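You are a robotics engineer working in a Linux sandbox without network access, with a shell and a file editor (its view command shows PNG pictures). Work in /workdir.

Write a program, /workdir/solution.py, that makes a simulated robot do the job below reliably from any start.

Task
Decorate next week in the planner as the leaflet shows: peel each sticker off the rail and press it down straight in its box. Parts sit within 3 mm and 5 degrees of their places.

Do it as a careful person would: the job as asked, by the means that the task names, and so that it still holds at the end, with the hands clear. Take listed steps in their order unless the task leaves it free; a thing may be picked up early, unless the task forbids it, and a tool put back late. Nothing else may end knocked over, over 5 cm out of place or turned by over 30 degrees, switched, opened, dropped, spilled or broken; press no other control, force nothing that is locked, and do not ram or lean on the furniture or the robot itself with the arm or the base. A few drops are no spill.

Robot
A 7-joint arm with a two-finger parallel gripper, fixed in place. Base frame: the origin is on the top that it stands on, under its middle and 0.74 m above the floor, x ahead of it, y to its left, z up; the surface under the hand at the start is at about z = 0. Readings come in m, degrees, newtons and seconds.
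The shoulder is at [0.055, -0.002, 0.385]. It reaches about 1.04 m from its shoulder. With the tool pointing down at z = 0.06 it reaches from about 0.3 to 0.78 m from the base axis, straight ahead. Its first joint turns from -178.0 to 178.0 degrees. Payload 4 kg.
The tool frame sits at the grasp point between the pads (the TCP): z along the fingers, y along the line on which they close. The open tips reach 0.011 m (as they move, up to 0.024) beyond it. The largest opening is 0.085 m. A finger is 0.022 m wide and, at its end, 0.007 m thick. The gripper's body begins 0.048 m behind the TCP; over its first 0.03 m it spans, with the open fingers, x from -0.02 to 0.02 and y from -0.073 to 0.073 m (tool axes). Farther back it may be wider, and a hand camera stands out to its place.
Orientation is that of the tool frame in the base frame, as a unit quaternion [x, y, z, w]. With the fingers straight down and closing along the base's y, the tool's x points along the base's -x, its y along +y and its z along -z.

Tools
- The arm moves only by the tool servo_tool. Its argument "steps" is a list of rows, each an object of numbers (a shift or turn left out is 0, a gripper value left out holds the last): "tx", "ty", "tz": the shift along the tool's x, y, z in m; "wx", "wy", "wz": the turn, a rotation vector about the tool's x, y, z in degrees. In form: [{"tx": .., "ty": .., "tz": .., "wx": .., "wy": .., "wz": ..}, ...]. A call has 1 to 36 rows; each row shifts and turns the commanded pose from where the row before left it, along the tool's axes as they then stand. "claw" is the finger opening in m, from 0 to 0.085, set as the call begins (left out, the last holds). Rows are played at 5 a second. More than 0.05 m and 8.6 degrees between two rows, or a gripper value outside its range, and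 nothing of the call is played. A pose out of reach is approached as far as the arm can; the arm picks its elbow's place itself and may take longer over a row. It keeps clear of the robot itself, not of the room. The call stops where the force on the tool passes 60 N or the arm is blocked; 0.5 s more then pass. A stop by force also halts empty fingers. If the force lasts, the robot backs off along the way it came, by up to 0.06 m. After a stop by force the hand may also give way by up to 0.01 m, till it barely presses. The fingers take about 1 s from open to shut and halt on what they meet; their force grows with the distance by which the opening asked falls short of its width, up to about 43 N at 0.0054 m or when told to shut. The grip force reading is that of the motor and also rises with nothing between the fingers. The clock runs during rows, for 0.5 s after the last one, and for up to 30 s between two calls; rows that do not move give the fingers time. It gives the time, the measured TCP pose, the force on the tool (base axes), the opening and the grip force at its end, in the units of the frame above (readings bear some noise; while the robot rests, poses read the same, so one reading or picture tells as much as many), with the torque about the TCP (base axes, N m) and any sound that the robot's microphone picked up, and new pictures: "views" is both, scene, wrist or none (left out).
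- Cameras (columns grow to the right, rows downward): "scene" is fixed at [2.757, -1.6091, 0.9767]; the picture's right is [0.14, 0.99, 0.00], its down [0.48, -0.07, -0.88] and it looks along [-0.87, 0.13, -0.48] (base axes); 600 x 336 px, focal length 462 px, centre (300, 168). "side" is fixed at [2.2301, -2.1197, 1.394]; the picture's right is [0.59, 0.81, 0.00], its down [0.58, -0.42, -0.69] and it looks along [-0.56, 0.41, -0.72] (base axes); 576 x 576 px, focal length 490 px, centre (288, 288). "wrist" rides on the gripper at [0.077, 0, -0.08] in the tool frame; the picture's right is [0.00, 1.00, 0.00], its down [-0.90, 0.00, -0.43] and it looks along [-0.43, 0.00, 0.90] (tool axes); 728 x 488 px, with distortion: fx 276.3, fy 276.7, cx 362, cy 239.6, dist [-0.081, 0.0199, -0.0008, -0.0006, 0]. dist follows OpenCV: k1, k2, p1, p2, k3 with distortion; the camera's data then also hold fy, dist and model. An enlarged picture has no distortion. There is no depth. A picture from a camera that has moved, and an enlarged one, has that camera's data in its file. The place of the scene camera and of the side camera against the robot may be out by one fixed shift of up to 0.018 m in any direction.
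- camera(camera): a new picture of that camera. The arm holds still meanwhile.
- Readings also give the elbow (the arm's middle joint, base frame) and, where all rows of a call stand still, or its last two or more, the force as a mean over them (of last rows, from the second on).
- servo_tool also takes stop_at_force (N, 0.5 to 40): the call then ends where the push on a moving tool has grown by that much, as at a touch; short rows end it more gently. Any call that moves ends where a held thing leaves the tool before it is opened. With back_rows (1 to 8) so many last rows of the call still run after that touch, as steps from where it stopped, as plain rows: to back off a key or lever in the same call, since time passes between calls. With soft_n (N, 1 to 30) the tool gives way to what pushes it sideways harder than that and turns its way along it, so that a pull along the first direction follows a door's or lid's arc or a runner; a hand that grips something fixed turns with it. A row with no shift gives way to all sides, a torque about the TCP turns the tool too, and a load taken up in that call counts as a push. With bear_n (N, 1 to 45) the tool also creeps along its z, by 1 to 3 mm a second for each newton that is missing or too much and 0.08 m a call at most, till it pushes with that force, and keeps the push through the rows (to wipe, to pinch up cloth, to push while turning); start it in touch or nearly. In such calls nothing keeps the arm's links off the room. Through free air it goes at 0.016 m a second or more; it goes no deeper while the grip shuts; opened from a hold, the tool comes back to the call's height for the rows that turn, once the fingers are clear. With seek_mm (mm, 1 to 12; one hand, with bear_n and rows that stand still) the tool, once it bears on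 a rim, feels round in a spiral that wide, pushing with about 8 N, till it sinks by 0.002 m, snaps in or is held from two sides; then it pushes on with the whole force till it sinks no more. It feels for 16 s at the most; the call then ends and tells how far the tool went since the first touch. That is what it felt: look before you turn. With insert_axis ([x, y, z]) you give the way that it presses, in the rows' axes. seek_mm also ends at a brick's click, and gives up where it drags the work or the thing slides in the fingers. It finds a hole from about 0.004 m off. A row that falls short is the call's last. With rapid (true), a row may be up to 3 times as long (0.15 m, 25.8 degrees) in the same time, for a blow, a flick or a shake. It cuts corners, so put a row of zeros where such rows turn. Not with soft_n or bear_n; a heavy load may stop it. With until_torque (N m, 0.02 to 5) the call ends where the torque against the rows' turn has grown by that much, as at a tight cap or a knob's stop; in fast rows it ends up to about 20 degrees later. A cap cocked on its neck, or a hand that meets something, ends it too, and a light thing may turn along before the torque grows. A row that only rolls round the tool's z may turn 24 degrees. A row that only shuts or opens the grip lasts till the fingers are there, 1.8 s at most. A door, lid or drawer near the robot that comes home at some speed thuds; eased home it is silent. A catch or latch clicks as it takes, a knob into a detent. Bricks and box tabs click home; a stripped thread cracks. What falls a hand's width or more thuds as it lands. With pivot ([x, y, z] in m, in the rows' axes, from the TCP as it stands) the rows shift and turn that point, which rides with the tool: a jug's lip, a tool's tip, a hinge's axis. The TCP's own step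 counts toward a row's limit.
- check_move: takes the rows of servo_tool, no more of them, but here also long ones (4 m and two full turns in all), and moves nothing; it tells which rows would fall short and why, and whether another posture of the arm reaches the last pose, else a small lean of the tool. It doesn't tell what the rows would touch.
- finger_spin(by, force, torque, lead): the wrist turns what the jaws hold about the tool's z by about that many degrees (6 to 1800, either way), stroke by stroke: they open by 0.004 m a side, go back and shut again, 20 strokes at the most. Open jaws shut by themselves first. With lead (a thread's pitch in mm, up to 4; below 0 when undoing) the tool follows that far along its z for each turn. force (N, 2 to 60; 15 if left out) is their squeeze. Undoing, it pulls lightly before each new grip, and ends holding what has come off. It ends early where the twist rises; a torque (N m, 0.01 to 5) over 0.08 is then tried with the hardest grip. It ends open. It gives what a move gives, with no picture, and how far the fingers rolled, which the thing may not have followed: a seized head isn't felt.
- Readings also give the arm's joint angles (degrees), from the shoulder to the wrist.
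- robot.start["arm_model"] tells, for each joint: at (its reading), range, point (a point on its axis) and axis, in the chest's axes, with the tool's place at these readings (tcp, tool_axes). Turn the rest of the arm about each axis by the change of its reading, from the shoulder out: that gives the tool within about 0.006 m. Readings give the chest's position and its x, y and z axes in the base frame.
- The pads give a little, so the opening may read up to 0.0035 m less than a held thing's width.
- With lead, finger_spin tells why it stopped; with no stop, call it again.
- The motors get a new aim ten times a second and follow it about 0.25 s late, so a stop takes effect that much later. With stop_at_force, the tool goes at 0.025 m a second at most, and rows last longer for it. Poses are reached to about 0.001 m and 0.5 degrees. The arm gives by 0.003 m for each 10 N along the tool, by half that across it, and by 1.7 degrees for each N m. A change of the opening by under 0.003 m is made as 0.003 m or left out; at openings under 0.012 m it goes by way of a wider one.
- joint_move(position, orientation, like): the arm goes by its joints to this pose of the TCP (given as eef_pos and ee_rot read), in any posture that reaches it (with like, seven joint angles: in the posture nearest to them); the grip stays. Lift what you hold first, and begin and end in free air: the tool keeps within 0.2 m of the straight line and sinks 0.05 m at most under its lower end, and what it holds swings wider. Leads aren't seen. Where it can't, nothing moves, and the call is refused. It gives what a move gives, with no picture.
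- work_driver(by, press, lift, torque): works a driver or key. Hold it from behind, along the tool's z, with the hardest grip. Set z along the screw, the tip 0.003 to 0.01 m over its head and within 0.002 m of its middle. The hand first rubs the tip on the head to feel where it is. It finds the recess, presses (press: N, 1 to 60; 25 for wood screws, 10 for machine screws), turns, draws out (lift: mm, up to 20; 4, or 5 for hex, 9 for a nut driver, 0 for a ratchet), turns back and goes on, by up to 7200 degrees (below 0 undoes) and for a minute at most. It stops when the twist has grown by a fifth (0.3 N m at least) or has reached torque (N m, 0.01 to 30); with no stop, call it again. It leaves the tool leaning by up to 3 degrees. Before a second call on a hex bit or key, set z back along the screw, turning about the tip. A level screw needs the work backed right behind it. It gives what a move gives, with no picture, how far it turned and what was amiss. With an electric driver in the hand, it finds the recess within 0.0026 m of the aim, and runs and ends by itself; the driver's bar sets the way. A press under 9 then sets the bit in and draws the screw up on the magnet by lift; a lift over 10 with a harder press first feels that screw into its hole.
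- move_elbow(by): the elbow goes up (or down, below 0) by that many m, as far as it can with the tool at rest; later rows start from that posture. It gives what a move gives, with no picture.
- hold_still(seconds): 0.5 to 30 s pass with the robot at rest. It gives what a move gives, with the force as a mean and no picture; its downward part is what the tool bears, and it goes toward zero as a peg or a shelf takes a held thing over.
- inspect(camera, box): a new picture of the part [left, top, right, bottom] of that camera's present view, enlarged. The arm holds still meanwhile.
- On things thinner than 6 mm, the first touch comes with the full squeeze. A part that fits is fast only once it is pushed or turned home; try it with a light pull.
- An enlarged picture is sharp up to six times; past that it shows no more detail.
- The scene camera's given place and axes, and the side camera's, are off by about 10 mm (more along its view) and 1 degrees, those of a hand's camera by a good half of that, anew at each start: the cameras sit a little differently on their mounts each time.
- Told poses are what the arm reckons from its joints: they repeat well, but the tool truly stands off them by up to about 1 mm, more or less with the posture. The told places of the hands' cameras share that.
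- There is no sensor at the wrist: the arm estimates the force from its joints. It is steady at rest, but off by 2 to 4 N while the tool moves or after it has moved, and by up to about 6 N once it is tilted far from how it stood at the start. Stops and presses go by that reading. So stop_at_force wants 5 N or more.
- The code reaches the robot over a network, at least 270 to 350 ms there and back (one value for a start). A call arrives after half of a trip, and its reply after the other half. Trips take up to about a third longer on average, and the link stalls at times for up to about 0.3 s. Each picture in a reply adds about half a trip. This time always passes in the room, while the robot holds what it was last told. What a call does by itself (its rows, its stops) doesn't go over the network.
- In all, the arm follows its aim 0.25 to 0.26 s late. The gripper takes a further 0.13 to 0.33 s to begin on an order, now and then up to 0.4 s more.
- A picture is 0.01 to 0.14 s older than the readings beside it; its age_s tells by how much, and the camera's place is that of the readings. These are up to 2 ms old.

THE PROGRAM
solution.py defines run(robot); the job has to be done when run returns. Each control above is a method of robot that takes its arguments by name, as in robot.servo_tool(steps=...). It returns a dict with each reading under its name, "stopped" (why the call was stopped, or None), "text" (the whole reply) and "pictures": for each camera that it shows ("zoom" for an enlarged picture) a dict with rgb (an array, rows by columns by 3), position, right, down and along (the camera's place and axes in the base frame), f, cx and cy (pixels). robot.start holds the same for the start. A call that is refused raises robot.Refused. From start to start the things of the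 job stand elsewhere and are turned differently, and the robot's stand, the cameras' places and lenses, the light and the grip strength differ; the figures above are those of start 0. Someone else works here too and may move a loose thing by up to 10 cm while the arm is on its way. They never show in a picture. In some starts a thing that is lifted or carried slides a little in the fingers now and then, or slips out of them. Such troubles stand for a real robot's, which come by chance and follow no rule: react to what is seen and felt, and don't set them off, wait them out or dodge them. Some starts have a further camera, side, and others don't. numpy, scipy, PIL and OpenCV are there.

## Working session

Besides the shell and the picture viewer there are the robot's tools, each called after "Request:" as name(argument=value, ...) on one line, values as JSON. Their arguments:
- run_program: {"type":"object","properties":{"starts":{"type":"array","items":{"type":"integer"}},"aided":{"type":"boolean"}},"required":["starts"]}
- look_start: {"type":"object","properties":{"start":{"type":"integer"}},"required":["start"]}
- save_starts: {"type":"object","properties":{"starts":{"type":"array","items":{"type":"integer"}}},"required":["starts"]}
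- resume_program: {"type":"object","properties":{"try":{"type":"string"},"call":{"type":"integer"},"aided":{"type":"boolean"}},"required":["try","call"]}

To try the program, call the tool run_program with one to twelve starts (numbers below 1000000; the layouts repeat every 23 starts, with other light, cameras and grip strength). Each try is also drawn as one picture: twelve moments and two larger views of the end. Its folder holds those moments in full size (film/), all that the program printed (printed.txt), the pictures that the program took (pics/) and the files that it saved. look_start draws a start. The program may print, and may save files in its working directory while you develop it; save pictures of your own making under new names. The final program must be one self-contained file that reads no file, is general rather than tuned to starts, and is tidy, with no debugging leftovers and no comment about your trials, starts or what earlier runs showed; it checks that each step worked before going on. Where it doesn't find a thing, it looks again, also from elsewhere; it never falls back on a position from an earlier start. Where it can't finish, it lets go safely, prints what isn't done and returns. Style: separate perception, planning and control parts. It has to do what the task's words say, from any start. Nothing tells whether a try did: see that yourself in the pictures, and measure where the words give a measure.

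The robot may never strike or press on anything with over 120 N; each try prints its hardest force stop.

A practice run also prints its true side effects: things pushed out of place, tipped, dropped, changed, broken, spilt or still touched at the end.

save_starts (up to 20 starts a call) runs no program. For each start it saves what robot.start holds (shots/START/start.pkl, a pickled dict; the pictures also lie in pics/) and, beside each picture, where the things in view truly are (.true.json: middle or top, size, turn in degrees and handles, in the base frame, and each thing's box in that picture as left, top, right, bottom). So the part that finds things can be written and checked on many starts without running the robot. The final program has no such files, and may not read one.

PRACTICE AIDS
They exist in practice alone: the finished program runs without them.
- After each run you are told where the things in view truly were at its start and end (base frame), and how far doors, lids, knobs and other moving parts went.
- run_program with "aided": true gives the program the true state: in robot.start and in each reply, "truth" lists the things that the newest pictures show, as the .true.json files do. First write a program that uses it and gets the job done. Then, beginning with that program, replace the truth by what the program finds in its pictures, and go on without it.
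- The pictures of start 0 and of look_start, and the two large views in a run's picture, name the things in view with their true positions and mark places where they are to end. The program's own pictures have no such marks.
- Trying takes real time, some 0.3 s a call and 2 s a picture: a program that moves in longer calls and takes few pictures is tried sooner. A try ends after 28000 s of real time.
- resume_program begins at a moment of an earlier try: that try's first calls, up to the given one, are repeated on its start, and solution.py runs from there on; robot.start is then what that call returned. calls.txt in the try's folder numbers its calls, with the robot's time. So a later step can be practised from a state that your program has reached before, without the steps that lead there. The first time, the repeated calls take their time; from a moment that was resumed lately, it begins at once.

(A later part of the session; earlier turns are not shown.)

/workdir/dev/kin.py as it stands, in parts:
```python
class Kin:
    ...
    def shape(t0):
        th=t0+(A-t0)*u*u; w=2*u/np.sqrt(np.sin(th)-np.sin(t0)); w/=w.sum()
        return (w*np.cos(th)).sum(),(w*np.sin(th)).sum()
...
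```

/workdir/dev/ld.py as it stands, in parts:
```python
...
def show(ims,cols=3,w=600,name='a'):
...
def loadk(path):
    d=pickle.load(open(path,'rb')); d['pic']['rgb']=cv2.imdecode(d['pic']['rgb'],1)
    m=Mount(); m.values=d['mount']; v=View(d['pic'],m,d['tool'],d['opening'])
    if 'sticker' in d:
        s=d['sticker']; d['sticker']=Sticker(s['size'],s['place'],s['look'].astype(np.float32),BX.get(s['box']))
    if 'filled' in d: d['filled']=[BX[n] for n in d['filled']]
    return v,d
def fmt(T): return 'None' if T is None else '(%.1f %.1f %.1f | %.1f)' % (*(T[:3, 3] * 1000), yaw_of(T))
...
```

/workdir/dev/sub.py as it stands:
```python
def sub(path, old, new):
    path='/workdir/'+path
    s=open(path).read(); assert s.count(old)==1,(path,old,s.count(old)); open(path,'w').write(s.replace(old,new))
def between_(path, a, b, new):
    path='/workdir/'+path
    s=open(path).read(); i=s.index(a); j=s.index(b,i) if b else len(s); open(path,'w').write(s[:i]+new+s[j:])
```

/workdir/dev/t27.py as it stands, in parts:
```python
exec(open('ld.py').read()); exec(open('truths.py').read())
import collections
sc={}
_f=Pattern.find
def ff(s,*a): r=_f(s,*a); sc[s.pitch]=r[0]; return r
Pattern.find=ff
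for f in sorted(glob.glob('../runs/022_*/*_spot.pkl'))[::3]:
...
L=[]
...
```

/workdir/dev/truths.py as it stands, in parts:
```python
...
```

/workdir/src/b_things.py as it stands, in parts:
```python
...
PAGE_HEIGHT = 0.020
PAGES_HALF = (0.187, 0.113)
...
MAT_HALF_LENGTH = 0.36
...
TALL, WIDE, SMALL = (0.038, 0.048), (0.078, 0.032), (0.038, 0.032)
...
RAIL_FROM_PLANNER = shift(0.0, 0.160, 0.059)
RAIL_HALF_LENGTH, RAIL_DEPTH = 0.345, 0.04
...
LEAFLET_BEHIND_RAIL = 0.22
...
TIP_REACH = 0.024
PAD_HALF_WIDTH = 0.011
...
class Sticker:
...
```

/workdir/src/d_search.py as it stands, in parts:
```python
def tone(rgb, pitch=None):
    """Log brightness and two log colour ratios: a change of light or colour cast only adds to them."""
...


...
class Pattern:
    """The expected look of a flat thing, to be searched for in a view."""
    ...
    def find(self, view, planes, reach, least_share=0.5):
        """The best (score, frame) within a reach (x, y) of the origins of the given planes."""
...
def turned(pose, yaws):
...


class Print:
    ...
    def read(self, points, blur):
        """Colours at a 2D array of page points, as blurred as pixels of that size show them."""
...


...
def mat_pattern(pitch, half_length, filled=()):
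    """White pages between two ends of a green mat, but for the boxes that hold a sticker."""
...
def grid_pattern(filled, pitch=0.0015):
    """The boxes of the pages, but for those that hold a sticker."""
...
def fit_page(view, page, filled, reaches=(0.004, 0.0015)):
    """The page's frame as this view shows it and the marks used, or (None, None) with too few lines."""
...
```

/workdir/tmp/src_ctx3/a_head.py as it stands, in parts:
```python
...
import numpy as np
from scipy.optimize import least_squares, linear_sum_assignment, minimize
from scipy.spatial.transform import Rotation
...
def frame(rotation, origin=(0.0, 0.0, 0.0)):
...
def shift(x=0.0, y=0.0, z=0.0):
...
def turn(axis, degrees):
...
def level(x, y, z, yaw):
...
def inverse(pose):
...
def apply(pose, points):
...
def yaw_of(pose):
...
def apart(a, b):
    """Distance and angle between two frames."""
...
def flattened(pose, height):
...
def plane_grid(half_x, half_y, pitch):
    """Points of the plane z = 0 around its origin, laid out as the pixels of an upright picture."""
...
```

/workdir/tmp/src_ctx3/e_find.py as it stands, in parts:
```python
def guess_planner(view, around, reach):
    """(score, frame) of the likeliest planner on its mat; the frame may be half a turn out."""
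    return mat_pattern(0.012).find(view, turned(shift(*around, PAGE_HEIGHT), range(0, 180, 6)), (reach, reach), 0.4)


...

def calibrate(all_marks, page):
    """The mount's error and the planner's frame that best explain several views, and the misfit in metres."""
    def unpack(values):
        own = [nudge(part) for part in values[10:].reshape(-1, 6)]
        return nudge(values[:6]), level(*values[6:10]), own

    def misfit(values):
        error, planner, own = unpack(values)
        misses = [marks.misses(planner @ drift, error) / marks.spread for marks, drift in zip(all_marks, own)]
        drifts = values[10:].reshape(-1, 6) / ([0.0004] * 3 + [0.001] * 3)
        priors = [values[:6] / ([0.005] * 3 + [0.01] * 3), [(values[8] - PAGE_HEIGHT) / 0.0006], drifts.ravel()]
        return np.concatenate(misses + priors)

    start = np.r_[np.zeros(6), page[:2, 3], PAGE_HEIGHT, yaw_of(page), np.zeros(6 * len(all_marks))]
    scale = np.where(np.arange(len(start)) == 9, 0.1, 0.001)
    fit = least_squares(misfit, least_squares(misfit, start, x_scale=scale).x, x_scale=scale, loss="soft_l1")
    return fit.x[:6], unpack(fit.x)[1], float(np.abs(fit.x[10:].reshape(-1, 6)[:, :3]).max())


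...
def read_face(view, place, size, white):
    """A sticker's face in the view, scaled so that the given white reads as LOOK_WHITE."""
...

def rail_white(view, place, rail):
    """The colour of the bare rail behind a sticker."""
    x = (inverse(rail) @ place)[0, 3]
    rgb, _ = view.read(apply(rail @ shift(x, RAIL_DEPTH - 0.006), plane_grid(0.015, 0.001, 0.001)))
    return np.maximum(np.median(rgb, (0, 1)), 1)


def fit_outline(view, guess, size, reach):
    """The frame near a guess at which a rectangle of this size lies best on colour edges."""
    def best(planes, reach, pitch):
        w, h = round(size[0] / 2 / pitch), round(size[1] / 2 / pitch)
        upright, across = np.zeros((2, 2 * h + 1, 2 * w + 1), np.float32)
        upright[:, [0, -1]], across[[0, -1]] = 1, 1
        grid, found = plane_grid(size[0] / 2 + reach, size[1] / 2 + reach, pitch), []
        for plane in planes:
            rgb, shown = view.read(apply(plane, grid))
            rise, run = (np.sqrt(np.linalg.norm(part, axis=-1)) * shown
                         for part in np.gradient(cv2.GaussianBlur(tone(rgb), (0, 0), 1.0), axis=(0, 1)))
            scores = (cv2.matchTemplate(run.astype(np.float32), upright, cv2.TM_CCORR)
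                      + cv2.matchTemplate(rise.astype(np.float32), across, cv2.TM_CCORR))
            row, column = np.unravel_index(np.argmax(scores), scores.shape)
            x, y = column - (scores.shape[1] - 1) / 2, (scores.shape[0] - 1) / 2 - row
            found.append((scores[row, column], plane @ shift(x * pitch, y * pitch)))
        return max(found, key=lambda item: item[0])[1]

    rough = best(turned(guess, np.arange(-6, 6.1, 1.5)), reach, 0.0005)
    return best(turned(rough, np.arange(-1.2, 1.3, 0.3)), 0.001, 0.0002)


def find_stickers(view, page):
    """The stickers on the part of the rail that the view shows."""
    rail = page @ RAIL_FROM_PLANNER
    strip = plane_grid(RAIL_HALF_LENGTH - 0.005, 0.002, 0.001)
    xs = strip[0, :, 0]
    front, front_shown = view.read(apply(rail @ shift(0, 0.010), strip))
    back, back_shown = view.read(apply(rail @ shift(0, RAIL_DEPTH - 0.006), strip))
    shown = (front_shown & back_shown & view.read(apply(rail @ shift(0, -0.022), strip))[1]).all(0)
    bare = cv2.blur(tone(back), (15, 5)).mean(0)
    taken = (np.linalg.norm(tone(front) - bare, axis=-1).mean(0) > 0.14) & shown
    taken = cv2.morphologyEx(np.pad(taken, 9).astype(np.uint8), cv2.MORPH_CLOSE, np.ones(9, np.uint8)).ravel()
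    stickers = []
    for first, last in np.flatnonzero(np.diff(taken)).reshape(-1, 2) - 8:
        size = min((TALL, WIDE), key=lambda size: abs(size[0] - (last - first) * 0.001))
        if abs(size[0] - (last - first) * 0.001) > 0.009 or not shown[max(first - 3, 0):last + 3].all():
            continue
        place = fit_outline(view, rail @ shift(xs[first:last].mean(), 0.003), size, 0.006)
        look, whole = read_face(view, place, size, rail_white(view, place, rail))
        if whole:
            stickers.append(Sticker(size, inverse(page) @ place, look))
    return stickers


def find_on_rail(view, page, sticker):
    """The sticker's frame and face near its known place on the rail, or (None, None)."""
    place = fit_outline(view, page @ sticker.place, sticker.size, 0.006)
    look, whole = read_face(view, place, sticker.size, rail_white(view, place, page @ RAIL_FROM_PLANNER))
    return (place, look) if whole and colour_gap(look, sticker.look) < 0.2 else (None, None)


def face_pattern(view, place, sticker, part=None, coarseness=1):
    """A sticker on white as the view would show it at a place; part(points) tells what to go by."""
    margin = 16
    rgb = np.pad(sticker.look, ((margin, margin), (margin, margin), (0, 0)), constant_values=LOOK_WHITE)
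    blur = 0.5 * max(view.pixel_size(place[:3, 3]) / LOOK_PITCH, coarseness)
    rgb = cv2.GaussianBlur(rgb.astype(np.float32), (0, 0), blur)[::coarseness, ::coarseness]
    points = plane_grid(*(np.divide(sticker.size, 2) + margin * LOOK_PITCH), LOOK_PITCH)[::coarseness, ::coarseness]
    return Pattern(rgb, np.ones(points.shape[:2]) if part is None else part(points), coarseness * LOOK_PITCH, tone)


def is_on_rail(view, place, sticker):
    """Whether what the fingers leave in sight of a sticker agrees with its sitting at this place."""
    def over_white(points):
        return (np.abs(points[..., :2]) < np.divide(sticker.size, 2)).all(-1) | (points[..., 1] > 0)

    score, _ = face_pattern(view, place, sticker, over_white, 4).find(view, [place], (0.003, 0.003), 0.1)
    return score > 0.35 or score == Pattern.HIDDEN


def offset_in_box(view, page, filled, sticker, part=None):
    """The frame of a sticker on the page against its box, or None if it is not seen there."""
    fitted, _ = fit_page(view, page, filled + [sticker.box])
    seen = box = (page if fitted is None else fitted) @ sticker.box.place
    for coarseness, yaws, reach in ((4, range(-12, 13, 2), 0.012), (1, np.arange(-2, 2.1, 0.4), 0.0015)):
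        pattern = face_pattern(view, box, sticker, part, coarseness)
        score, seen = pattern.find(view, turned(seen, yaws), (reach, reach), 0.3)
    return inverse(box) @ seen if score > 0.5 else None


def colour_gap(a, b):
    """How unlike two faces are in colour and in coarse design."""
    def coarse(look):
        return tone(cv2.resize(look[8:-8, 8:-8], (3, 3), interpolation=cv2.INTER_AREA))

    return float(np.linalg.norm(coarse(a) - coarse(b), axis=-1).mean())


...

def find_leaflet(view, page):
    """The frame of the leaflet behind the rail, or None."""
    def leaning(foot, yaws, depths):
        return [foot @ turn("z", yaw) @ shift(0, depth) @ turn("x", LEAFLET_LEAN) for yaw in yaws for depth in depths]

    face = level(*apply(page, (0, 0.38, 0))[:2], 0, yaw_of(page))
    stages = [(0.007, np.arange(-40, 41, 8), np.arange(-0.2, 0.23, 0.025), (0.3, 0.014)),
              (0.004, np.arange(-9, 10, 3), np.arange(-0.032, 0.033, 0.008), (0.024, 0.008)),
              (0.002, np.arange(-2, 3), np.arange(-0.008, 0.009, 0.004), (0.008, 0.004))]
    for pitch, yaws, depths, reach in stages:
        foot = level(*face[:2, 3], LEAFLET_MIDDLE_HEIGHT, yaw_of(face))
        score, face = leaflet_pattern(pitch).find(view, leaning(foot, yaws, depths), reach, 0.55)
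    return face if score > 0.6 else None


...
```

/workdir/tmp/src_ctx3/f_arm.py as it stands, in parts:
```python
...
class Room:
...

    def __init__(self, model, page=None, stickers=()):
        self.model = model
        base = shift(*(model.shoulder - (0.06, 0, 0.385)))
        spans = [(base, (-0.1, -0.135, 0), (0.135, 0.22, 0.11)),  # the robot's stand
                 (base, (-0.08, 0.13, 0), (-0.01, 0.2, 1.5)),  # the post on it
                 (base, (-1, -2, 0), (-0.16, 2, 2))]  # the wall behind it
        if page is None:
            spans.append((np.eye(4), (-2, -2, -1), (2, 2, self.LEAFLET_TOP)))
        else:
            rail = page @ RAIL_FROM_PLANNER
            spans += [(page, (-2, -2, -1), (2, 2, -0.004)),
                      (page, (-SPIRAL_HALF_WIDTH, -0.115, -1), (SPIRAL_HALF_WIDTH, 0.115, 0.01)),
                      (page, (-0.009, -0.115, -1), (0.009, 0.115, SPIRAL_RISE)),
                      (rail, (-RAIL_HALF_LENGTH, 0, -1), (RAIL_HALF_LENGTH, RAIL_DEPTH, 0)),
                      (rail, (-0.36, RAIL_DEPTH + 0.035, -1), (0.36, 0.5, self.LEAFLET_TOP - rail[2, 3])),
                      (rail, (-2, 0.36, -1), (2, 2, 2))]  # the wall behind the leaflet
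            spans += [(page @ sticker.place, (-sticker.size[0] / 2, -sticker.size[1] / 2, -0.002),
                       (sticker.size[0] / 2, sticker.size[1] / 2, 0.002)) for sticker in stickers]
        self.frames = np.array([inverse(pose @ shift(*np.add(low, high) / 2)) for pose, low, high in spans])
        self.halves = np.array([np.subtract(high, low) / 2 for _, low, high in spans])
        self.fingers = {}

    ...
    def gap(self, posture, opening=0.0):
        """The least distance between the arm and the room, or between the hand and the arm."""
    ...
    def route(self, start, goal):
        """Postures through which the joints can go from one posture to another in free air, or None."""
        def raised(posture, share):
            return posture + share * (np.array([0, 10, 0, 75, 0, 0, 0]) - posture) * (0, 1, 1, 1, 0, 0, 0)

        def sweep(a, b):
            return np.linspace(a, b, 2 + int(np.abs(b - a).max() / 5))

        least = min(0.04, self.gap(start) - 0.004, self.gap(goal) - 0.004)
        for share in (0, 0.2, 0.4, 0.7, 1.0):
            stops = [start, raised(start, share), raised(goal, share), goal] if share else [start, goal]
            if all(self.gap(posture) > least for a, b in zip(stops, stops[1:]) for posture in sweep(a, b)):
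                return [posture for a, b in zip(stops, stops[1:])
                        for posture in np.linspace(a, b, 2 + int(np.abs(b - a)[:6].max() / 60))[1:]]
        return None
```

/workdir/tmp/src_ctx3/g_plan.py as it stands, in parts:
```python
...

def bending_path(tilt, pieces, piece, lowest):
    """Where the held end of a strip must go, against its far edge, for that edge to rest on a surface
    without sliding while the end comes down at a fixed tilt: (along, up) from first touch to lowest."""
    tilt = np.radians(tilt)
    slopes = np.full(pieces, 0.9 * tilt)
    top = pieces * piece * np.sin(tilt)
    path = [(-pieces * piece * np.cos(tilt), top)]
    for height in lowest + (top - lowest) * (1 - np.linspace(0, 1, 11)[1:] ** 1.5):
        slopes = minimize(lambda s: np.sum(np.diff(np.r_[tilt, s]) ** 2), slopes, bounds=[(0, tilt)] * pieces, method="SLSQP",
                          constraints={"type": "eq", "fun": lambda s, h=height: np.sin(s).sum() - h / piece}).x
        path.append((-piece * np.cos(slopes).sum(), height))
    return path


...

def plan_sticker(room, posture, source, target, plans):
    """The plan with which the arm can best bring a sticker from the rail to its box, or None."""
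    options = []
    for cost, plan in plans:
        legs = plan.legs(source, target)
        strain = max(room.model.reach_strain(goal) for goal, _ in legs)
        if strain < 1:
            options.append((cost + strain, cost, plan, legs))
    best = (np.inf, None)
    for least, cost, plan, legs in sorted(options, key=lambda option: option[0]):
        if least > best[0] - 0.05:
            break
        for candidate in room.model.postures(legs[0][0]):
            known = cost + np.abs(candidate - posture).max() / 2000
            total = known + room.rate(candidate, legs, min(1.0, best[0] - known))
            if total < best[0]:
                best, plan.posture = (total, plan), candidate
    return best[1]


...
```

```bash
cd /workdir/dev; cat > ed1.py <<'E'
from sub import *
sub('src/e_find.py','''    return mat_pattern(0.012).find(view, turned(shift(*around, PAGE_HEIGHT), range(0, 180, 6)), (reach, reach), 0.4)''',
'''    planes = turned(shift(*around, PAGE_HEIGHT), range(0, 180, 6))
    return mat_pattern(0.012, MAT_HALF_LENGTH - 0.03).find(view, planes, (reach, reach), 0.4)''')
sub('src/e_find.py','''def calibrate(all_marks, page):''','''def track_planner(view, page, filled):
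    """The planner's frame as a near view shows it, or None unless it lies about where it did."""
    _, rough = mat_pattern(0.004, PAGES_HALF[0] + 0.05, filled).find(view, [page], (0.11, 0.0), 0.1)
    score, near = grid_pattern(filled, 0.001).find(view, turned(page, range(-3, 4)), (0.016, 0.016), 0.03)
    if score < 0.3 or apart(rough, page)[0] > 0.022:
        return None
    return fit_page(view, near, filled, (0.002, 0.0015))[0]


def calibrate(all_marks, page):''')
between_('src/e_find.py','def rail_white','def fit_outline','''def rail_pattern(pitch):
    """The rail's white bar against the darker things around it."""
    grid = plane_grid(RAIL_HALF_LENGTH + 0.025, RAIL_DEPTH / 2 + 0.02, pitch)
    bar = (np.abs(grid[..., :2]) < (RAIL_HALF_LENGTH, RAIL_DEPTH / 2)).all(-1, keepdims=True)
    rgb = np.where(bar, (210, 210, 210), (90, 90, 90)).astype(np.float32)
    return Pattern(cv2.GaussianBlur(rgb, (0, 0), 0.8), np.ones(grid.shape[:2]), pitch, whiteness)


def find_rail(view, guess):
    """The rail's frame near a guess, or None."""
    middle = guess @ shift(0, RAIL_DEPTH / 2)
    for pitch, yaws, reach in ((0.004, np.arange(-20, 21), (0.13, 0.08)), (0.001, np.arange(-1, 1.1, 0.2), (0.012, 0.005))):
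        score, middle = rail_pattern(pitch).find(view, turned(middle, yaws), reach, 0.6)
    return middle @ shift(0, -RAIL_DEPTH / 2) if score > 0.4 else None


def rail_white(view, place):
    """The colour of the bare rail behind a sticker."""
    rgb, _ = view.read(apply(place @ shift(0, 0.030), plane_grid(0.015, 0.001, 0.001)))
    return np.maximum(np.median(rgb, (0, 1)), 1)


''')
sub('src/e_find.py','''def find_stickers(view, page):
    """The stickers on the part of the rail that the view shows."""
    rail = page @ RAIL_FROM_PLANNER
''','''def find_stickers(view, rail):
    """The stickers on the part of the rail that the view shows."""
''')
sub('src/e_find.py','rail_white(view, place, rail))\n        if whole:\n            stickers.append(Sticker(size, inverse(page) @ place, look))',
 'rail_white(view, place))\n        if whole:\n            stickers.append(Sticker(size, inverse(rail) @ place, look))')
between_('src/e_find.py','def find_on_rail','def face_pattern','''def likeness(a, b):
    """How well the designs of two faces agree, from -1 to 1."""
    a, b = (cv2.GaussianBlur(tone(look), (0, 0), 4)[8:-8, 8:-8] for look in (a, b))
    a, b = a - a.mean((0, 1)), b - b.mean((0, 1))
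    return float((a * b).sum() / (np.linalg.norm(a) * np.linalg.norm(b) + 1e-9))


def find_on_rail(view, rail, sticker):
    """The sticker's frame and face near its known place on the rail, or (None, None)."""
    place = fit_outline(view, rail @ sticker.place, sticker.size, 0.006)
    look, whole = read_face(view, place, sticker.size, rail_white(view, place))
    return (place, look) if whole and likeness(look, sticker.look) > 0.6 else (None, None)


''')
sub('src/e_find.py','def find_leaflet(view, page):','def find_leaflet(view, rail):')
sub('src/e_find.py','face = level(*apply(page, (0, 0.38, 0))[:2], 0, yaw_of(page))','face = rail @ shift(0, LEAFLET_BEHIND_RAIL)')
E
python3 ed1.py && python3 t27.py
```

```text
start1/003_spot.pkl (-4.5 -0.2 0.0 | -0.6) 0.47 0.5s
start16/003_spot.pkl (-49.4 -2.4 0.0 | -0.4) 0.48 0.5s
start16/142_spot.pkl (-45.4 -1.4 0.0 | -0.4) 0.56 0.6s
start16/337_spot.pkl (-0.2 -1.2 0.0 | -0.2) 0.68 0.6s
start16/381_spot.pkl (0.8 -1.2 0.0 | -0.2) 0.69 0.5s
start3/003_spot.pkl (0.0 2.8 0.0 | 0.4) 0.55 0.5s
start3/221_spot.pkl (0.8 0.8 0.0 | -0.2) 0.68 0.6s
start3/410_spot.pkl (0.9 -0.2 0.0 | 0.0) 0.77 0.6s
start5/003_spot.pkl (-55.1 -7.2 0.0 | 0.2) 0.48 0.5s
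start5/362_spot.pkl (-3.1 -0.2 0.0 | 0.2) 0.77 0.5s
same [0.34 0.4  0.44 0.44 0.44 0.46 0.51 0.51 0.71 0.75 0.77 0.78]
other [0.12 0.12 0.12 0.12 0.12 0.11 0.11 0.11 0.11 0.11 0.11 0.11]
```

```bash
cd /workdir/dev; cat > ed2.py <<'E'
from sub import *
between_('src/e_find.py','def rail_pattern','def rail_white','''def rail_pattern(pitch, bare):
    """The rail's white bar against the darker things around it; if bare, only where no sticker sits."""
    grid = plane_grid(RAIL_HALF_LENGTH + 0.03, RAIL_DEPTH / 2 + 0.015, pitch)
    bar = (np.abs(grid[..., :2]) < (RAIL_HALF_LENGTH, RAIL_DEPTH / 2)).all(-1, keepdims=True)
    rgb = np.where(bar, (210, 210, 210), (90, 90, 90)).astype(np.float32)
    mask = grid[..., 1] > (0.011 if bare else -1)
    return Pattern(cv2.GaussianBlur(rgb, (0, 0), 0.8), mask, pitch, whiteness)


def find_rail(view, guess):
    """The rail's frame near a guess, or None."""
    middle = guess @ shift(0, RAIL_DEPTH / 2)
    score, middle = rail_pattern(0.004, False).find(view, turned(middle, range(-20, 21)), (0.13, 0.12), 0.6)
    fine, middle = rail_pattern(0.001, True).find(view, turned(middle, np.arange(-1.2, 1.3, 0.2)), (0.08, 0.006), 0.5)
    return middle @ shift(0, -RAIL_DEPTH / 2) if score > 0.35 and fine > 0.4 else None


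''')
E
python3 ed2.py; cat > t27.py <<'E'
exec(open('ld.py').read()); exec(open('truths.py').read())
sc={}
_f=Pattern.find
def ff(s,*a): r=_f(s,*a); sc[s.pitch]=r[0]; return r
Pattern.find=ff
for f in sorted(glob.glob('../runs/022_*/*_spot.pkl'))[::2]:
    v,d=loadk(f); tr={t['name']:t for t in d['truth']}; t=tr.get('sticker board')
    if not t: continue
    R=level(*t['centre'][:2],0.02,t['yaw'])@shift(0,-0.042)@RAIL_FROM_PLANNER; t0=time.time()
    r=find_rail(v,R@level(0.06,-0.05,0,9)); print(f[12:],fmt(None if r is None else inverse(R)@r),'%.2f %.2f %.1fs'%(sc[0.004],sc[0.001],time.time()-t0))
L=[];ims=[]
for f in sorted(glob.glob('../runs/022_*/*_onrail.pkl')):
    v,d=loadk(f); s=d['sticker']; pl=fit_outline(v,d['page']@s.place,s.size,0.006); look,_=read_face(v,pl,s.size,rail_white(v,pl)); L.append((s,look))
    if likeness(look,s.look)<0.76: ims+=[look,s.look]; print(f[12:],'%.2f'%likeness(look,s.look),fmt(inverse(d['page']@s.place)@pl))
show(ims,10,110)
E
python3 t27.py
```

```text
start1/003_spot.pkl (-17.4 -0.1 0.0 | -0.4) 0.46 0.85 0.5s
start1/281_spot.pkl (-13.2 -1.2 0.0 | -0.2) 0.68 0.92 0.5s
start16/025_spot.pkl (-0.1 -0.2 0.0 | 0.0) 0.49 0.91 0.5s
start16/142_spot.pkl (1.7 -1.4 0.0 | -0.0) 0.54 0.92 0.5s
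start16/305_spot.pkl (1.7 -1.3 0.0 | -0.0) 0.64 0.92 0.4s
start16/369_spot.pkl (1.9 -2.2 0.0 | 0.0) 0.67 0.91 0.5s
start16/381_spot.pkl (1.9 -1.2 0.0 | 0.0) 0.67 0.92 0.5s
start16/393_spot.pkl (1.9 -1.2 0.0 | 0.0) 0.67 0.92 0.4s
start3/066_spot.pkl (-9.1 0.8 0.0 | 0.0) 0.57 0.91 0.5s
start3/221_spot.pkl (-8.1 0.8 0.0 | 0.0) 0.67 0.92 0.5s
start3/374_spot.pkl (-8.1 0.8 0.0 | 0.0) 0.74 0.92 0.4s
start3/429_spot.pkl (-7.1 0.8 0.0 | 0.0) 0.75 0.92 0.5s
start5/003_spot.pkl (-3.9 -5.7 0.0 | 0.6) 0.46 0.81 0.5s
start5/302_spot.pkl (8.9 -0.2 0.0 | 0.2) 0.71 0.86 0.5s
start5/380_spot.pkl (1.9 -0.2 0.0 | 0.2) 0.74 0.87 0.5s
start1/179_onrail.pkl 0.44 (2.1 1.0 0.0 | 0.0)
start1/247_onrail.pkl 0.71 (1.0 0.8 0.0 | 0.6)
start16/157_onrail.pkl 0.40 (1.1 0.7 0.0 | -0.6)
start16/225_onrail.pkl 0.51 (0.0 -1.0 0.0 | 0.6)
start3/026_onrail.pkl 0.75 (0.3 1.7 0.0 | -1.2)
start3/187_onrail.pkl 0.44 (2.1 1.3 0.0 | 0.3)
start3/286_onrail.pkl 0.51 (-1.0 -5.5 0.0 | 0.0)
start5/193_onrail.pkl 0.34 (2.4 -0.7 0.0 | -0.3)
start5/276_onrail.pkl 0.44 (0.7 -0.3 0.0 | 0.9)
start5/299_onrail.pkl 0.46 (0.2 0.7 0.0 | 0.9)
```

View /workdir/pics/a.png

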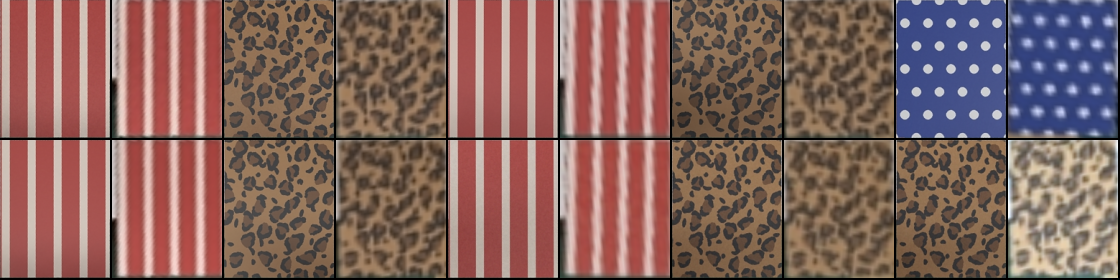

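```bash
cd /workdir/dev; cat > ed3.py <<'E'
from sub import *
between_('src/e_find.py','def likeness','def find_on_rail','''def likeness(a, b):
    """How well the designs of two faces agree, from -1 to 1, allowing for a small shift."""
    a, b = (cv2.GaussianBlur(tone(look), (0, 0), 4) for look in (a, b))
    return float(cv2.matchTemplate(a, b[14:-14, 14:-14], cv2.TM_CCOEFF_NORMED).max())


''')
E
python3 ed3.py; cat > t29.py <<'E'
exec(open('ld.py').read()); exec(open('truths.py').read())
L=[];ims=[]
for f in sorted(glob.glob('../runs/022_*/*_onrail.pkl')):
    v,d=loadk(f); s=d['sticker']; pl=fit_outline(v,d['page']@s.place,s.size,0.006); look,_=read_face(v,pl,s.size,rail_white(v,pl)); L.append((s,look))
print('same',np.sort([likeness(l,s.look) for s,l in L]).round(2)[:8])
print('other',np.sort([likeness(l,s2.look) for s,l in L for s2,_ in L if s2.box!=s.box and s2.size==s.size]).round(2)[::-1][:8])
for f in ['start1/281','start3/066','start5/302','start1/003']:
    v,d=loadk('../runs/022_%s_spot.pkl'%f); t={t['name']:t for t in d['truth']}['sticker board']
    R=level(*t['centre'][:2],0.02,t['yaw'])@shift(0,-0.042)@RAIL_FROM_PLANNER
    rgb,sh=v.read(apply(R@shift(0,0.02),plane_grid(0.42,0.05,0.001))); rgb=rgb*(0.4+0.6*sh[...,None]); rgb[::3,[75,765]]=(255,0,0); ims.append(rgb)
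show(ims,1,841)
E
python3 t29.py
```

```text
same [0.49 0.54 0.55 0.56 0.72 0.79 0.8  0.84]
other [0.2  0.19 0.19 0.19 0.19 0.19 0.19 0.18]
```

View /workdir/pics/a.png

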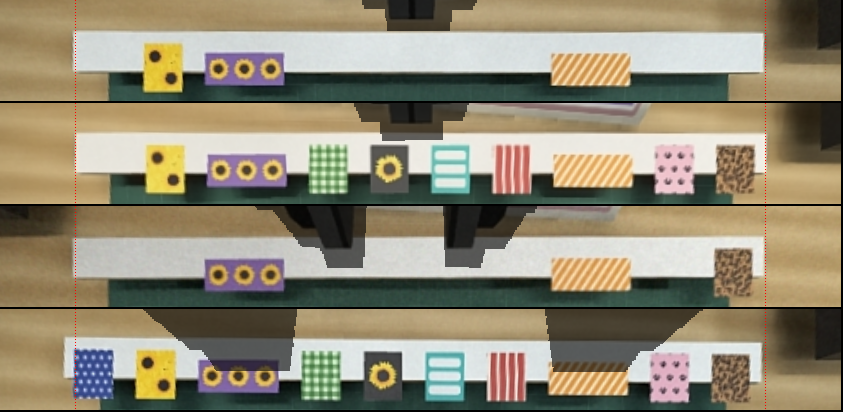

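```bash
cd /workdir/dev; cat > ed4.py <<'E'
from sub import *
sub('src/e_find.py','''def rail_pattern(pitch, bare):
    """The rail's white bar against the darker things around it; if bare, only where no sticker sits."""''','''def rail_pattern(pitch, corners_only):
    """The rail's white bar against the darker things around it, or just its two far corners."""''')
sub('src/e_find.py','''    mask = grid[..., 1] > (0.011 if bare else -1)
    return Pattern(cv2.GaussianBlur(rgb, (0, 0), 0.8), mask, pitch, whiteness)''','''    corners = (grid[..., 1] > 0.011) & (np.abs(grid[..., 0]) > RAIL_HALF_LENGTH - 0.05)
    return Pattern(cv2.GaussianBlur(rgb, (0, 0), 0.8), corners | (not corners_only), pitch, whiteness)''')
sub('src/e_find.py','(0.08, 0.006), 0.5)','(0.08, 0.006), 0.3)')
sub('src/e_find.py','likeness(look, sticker.look) > 0.6','likeness(look, sticker.look) > 0.35')
sub('src/e_find.py','strip = plane_grid(RAIL_HALF_LENGTH - 0.005, 0.002, 0.001)','strip = plane_grid(RAIL_HALF_LENGTH, 0.002, 0.001)')
E
python3 ed4.py; python3 t27.py | head -15
```

```text
start1/003_spot.pkl (-12.4 -0.1 0.0 | -0.4) 0.46 0.81 0.5s
start1/281_spot.pkl (-4.2 -1.2 0.0 | -0.2) 0.68 0.80 0.5s
start16/025_spot.pkl (-0.2 -0.4 0.0 | -0.2) 0.49 0.95 0.5s
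start16/142_spot.pkl (2.7 -1.4 0.0 | -0.0) 0.54 0.89 0.5s
start16/305_spot.pkl (1.7 -1.3 0.0 | -0.0) 0.64 0.89 0.5s
start16/369_spot.pkl (1.9 -1.2 0.0 | 0.0) 0.67 0.89 0.5s
start16/381_spot.pkl (1.9 -1.2 0.0 | 0.0) 0.67 0.89 0.5s
start16/393_spot.pkl (1.9 -1.2 0.0 | 0.0) 0.67 0.89 0.5s
start3/066_spot.pkl (-4.1 0.8 0.0 | 0.0) 0.57 0.79 0.5s
start3/221_spot.pkl (-3.1 0.8 0.0 | 0.0) 0.67 0.80 0.5s
start3/374_spot.pkl (-3.1 0.8 0.0 | 0.0) 0.74 0.80 0.4s
start3/429_spot.pkl (-3.1 0.8 0.0 | 0.0) 0.75 0.81 0.4s
start5/003_spot.pkl (-5.9 -6.7 0.0 | 0.6) 0.46 0.72 0.5s
start5/302_spot.pkl (-0.1 -0.2 0.0 | 0.2) 0.71 0.73 0.5s
start5/380_spot.pkl (0.9 -0.2 0.0 | 0.2) 0.74 0.75 0.4s
```

```bash
cd /workdir/dev; cat > ed5.py <<'E'
from sub import *
sub('src/e_find.py','strip = plane_grid(RAIL_HALF_LENGTH, 0.002, 0.001)','strip = plane_grid(RAIL_HALF_LENGTH - 0.005, 0.002, 0.001)')
sub('src/e_find.py','.find(view, [place], (0.003, 0.003), 0.1)','.find(view, [place], (0.003, 0.003), 0.2)')
between_('src/e_find.py','def offset_in_box','def colour_gap','''def offset_in_box(view, page, sticker, part=None, slope=np.eye(4)):
    """The frame of a sticker on the page against its box, or None if it is not seen there.
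    part(points) tells what of its face to go by, slope how that part stands off the page."""
    box, error = page @ sticker.box.place, np.eye(4)
    for coarseness, yaws, reach in ((4, range(-12, 13, 2), 0.012), (1, np.arange(-2, 2.1, 0.4), 0.0015)):
        planes = [plane @ slope for plane in turned(box @ error, yaws)]
        score, seen = face_pattern(view, box, sticker, part, coarseness).find(view, planes, (reach, reach), 0.3)
        error = flattened(inverse(box) @ seen @ inverse(slope), 0.0)
    return error if score > 0.5 else None


''')
sub('src/a_head.py','from scipy.optimize import least_squares, linear_sum_assignment, minimize','from scipy.optimize import least_squares, linear_sum_assignment')

sub('src/f_arm.py','def __init__(self, model, page=None, stickers=()):','def __init__(self, model, page=None, rail=None, stickers=()):')
sub('src/f_arm.py','            rail = page @ RAIL_FROM_PLANNER\n','')
sub('src/f_arm.py','spans += [(page @ sticker.place,','spans += [(rail @ sticker.place,')
between_('src/f_arm.py','        least = min(0.04',None,'''        def detours():
            yield []
            for share in (0.2, 0.4, 0.7, 1.0):
                yield [raised(start, share), raised(goal, share)]
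            chance = np.random.default_rng(0)
            for _ in range(150):
                a, b = raised(start, chance.uniform(0, 1)), raised(goal, chance.uniform(0, 1))
                aside = (a + b) / 2 + chance.normal(0, (30, 15, 0, 20, 50, 40, 50))
                yield [a, np.clip(aside, *(self.model.limits + (10, -10)).T), b]

        least = min(0.04, self.gap(start) - 0.004, self.gap(goal) - 0.004)
        for detour in detours():
            stops = [start, *detour, goal]
            if all(self.gap(posture) > least for a, b in zip(stops, stops[1:]) for posture in sweep(a, b)):
                return [posture for a, b in zip(stops, stops[1:])
                        for posture in np.linspace(a, b, 2 + int(np.abs(b - a)[:6].max() / 60))[1:]]
        return None
''')

between_('src/g_plan.py','def bending_path','def plan_sticker','''def middle_slope(tilt, far):
    """The slope of a springy strip's middle piece between a held piece and a far piece that rests on its edge."""
    middle = far
    for _ in range(8):
        a, b = np.cos(np.radians([middle, far]))
        middle = (tilt * b + far * (a + b)) / (a + 2 * b)
    return middle


class Hold:
    """A way to pinch a sticker by one end and to roll it off the rail and onto the page.

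    The sticker is taken as a strip that runs along y from the held end and bends in three stiff pieces.
    heading: the strip's turn against the sticker; skew: the fingers' turn against the strip, in its plane;
    side: on which side of the fingers the camera is.
    """

    LOOSE, PARTED = 0.005, 0.013  # openings of the fingers: to see whether the sticker stays, and to let it go
    HOVER = 8.0  # a slope of the far piece at which its glue does not yet touch

    def __init__(self, size, heading, skew, side):
        self.strip, self.skew = turn("z", heading), skew
        self.width, self.length = size if size == TALL else size[::-1]
        self.piece = self.length / 3
        self.bend = -self.piece / 2
        along = np.array([np.sin(np.radians(skew)), np.cos(np.radians(skew)), 0])
        across = side * np.array([along[1], -along[0], 0])
        pad = (np.linspace(-1, 1, 45)[:, None, None] * PAD_HALF_WIDTH * across
               - np.linspace(0, 0.035, 71)[:, None] * along).reshape(-1, 3)
        y = self.bend - 0.38 * self.piece - pad[:, 1].max()
        if size == TALL:  # the pinched patch is centred on the end piece
            x = -pad[pad[:, 1] + y > -self.length / 2, 0].mean()
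        else:  # it lies on the part of the end piece that stands out over the rail's edge
            front = -np.sign(heading)
            x = front * (0.005 - (front * pad[:, 0]).min())
        self.grip = frame(np.column_stack([across, np.cross(along, across), along]), (x, y, 0) - TIP_REACH * along)

    def opening(self, tilt):
        """The opening with which fingers at this tilt pass over and under the flat end piece."""
        return 2 * (self.piece * np.sin(np.radians(tilt)) + 0.004)

    def pose(self, place, tilt, along=0.0, up=0.0):
        """The tool pose with the held piece tilted about the first bend, and that bend shifted from its flat place."""
        return place @ self.strip @ shift(0, self.bend + along, up) @ turn("x", -tilt) @ shift(0, -self.bend) @ self.grip

    def bent(self, place, tilt, middle, far, height=0.0):
        """The tool pose with the pieces at these slopes and the far edge that high over its place."""
        slopes = np.radians([middle, far])
        return self.pose(place, tilt, self.piece * (2 - np.cos(slopes).sum()), self.piece * np.sin(slopes).sum() + height)

    def hanging(self, place, tilt, height):
        return self.bent(place, tilt, tilt, tilt, height)

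    def rolling(self, place, tilt):
        """Tool poses from the first touch of the far edge till the far piece hovers."""
        return [self.bent(place, tilt, middle_slope(tilt, far), far) for far in np.linspace(tilt, self.HOVER, 7)]

    def seating(self, place, tilt):
        """Tool poses from there till all but the held piece lies flat."""
        return ([self.bent(place, tilt, middle_slope(tilt, far), far) for far in (self.HOVER, self.HOVER / 2)]
                + [self.bent(place, tilt, middle, 0) for middle in np.linspace(middle_slope(tilt, 0), 0, 4)])

    def before(self, place, tilt):
        """The tool pose in front of the rail from which the open fingers slide over the sticker's end."""
        return shift(*(place[:3, :3] @ (0, -0.025, 0))) @ self.pose(place, tilt)

    def leaving(self, place, tilt):
        """Tool poses that draw the parted fingers off the sticker's end, and then up."""
        return [self.pose(place, tilt, -1.25 * self.piece, up) for up in (0.002, 0.06)]

    @property
    def hovering(self):
        """The plane of the hovering far piece in the sticker's frame."""
        edge = self.strip @ shift(0, self.length / 2)
        return edge @ turn("x", -self.HOVER) @ inverse(edge)

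    def far_piece(self, points):
        """Which points of the sticker's frame belong to the far piece."""
        return apply(inverse(self.strip), points)[..., 1] > self.piece / 2

    def lying(self, points):
        """Which points of the sticker's frame lie on the page, clear of the fingers, while the end is held."""
        return apply(inverse(self.strip), points)[..., 1] > self.bend + 0.3 * self.piece

    def dab_points(self):
        """Two points on each piece in the sticker's frame, from the far edge to the held end."""
        return [apply(self.strip, (side * (-1) ** i * self.width / 4, (1 - i) * self.piece, 0))
                for i in range(3) for side in (-1, 1)]


@dataclass
class Plan:
    hold: Hold
    pick_tilt: float
    lay_tilt: float
    posture: np.ndarray = None  # at the first pose of the legs

    def legs(self, source, target):
        """The main tool poses from the rail, or with no source from the air, to the page, each with the fingers' opening."""
        hold, pick, lay, legs = self.hold, self.pick_tilt, self.lay_tilt, []
        if source is not None:
            before = hold.before(source, pick)
            legs += [(pose, hold.opening(pick)) for pose in (shift(z=0.05) @ before, before, hold.pose(source, pick))]
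            legs += [(hold.hanging(source, pick, 0.025), 0.0)]
        legs += [(pose, 0.0) for pose in (hold.hanging(target, lay, 0.08), hold.hanging(target, lay, 0.0), hold.pose(target, lay))]
        return legs + [(pose, hold.PARTED) for pose in hold.leaving(target, lay)]


def holds_for(size, tried=()):
    """(cost, hold) for the ways to pinch a sticker of this size. The plainer and the less tried, the cheaper;
    a skew that brings the camera down toward the page costs more."""
    if size == TALL:
        holds = [(skew / 120, Hold(size, 0, side * skew, side))
                 for skew in (0, 8, 15, 19, 23, 30, 38, 45, 50, 55, 60) for side in (1, -1)]
    else:
        holds = [(abs(skew - 8) / 120 + (side != end) * skew / 40, Hold(size, 90 * end, end * skew, side))
                 for skew in (4, 8, 14, 22, 32, 44) for end in (1, -1) for side in (1, -1) if side == end or skew < 20]
    return [(cost + 0.3 * sum(np.allclose(hold.grip, other.grip) for other in tried), hold) for cost, hold in holds]


def plans_for(size, holds):
    """(cost, plan) for the ways to carry a sticker with these (cost, hold)s."""
    if size == TALL:
        picks = [(0.0, 35), (0.15, 45), (0.15, 26), (0.4, 55)]
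        lays = [(0.0, 68), (0.2, 76), (0.3, 62)]
    else:
        picks = [(0.0, 35), (0.15, 45), (0.1, 26), (0.25, 18)]
        lays = [(0.0, 64), (0.1, 72), (0.15, 56), (0.35, 50), (0.4, 80)]
    return [(a + b + c, Plan(hold, pick, lay)) for (a, hold), (b, pick), (c, lay) in itertools.product(holds, picks, lays)]


''')
E
python3 ed5.py
```

```text
(no output)
```

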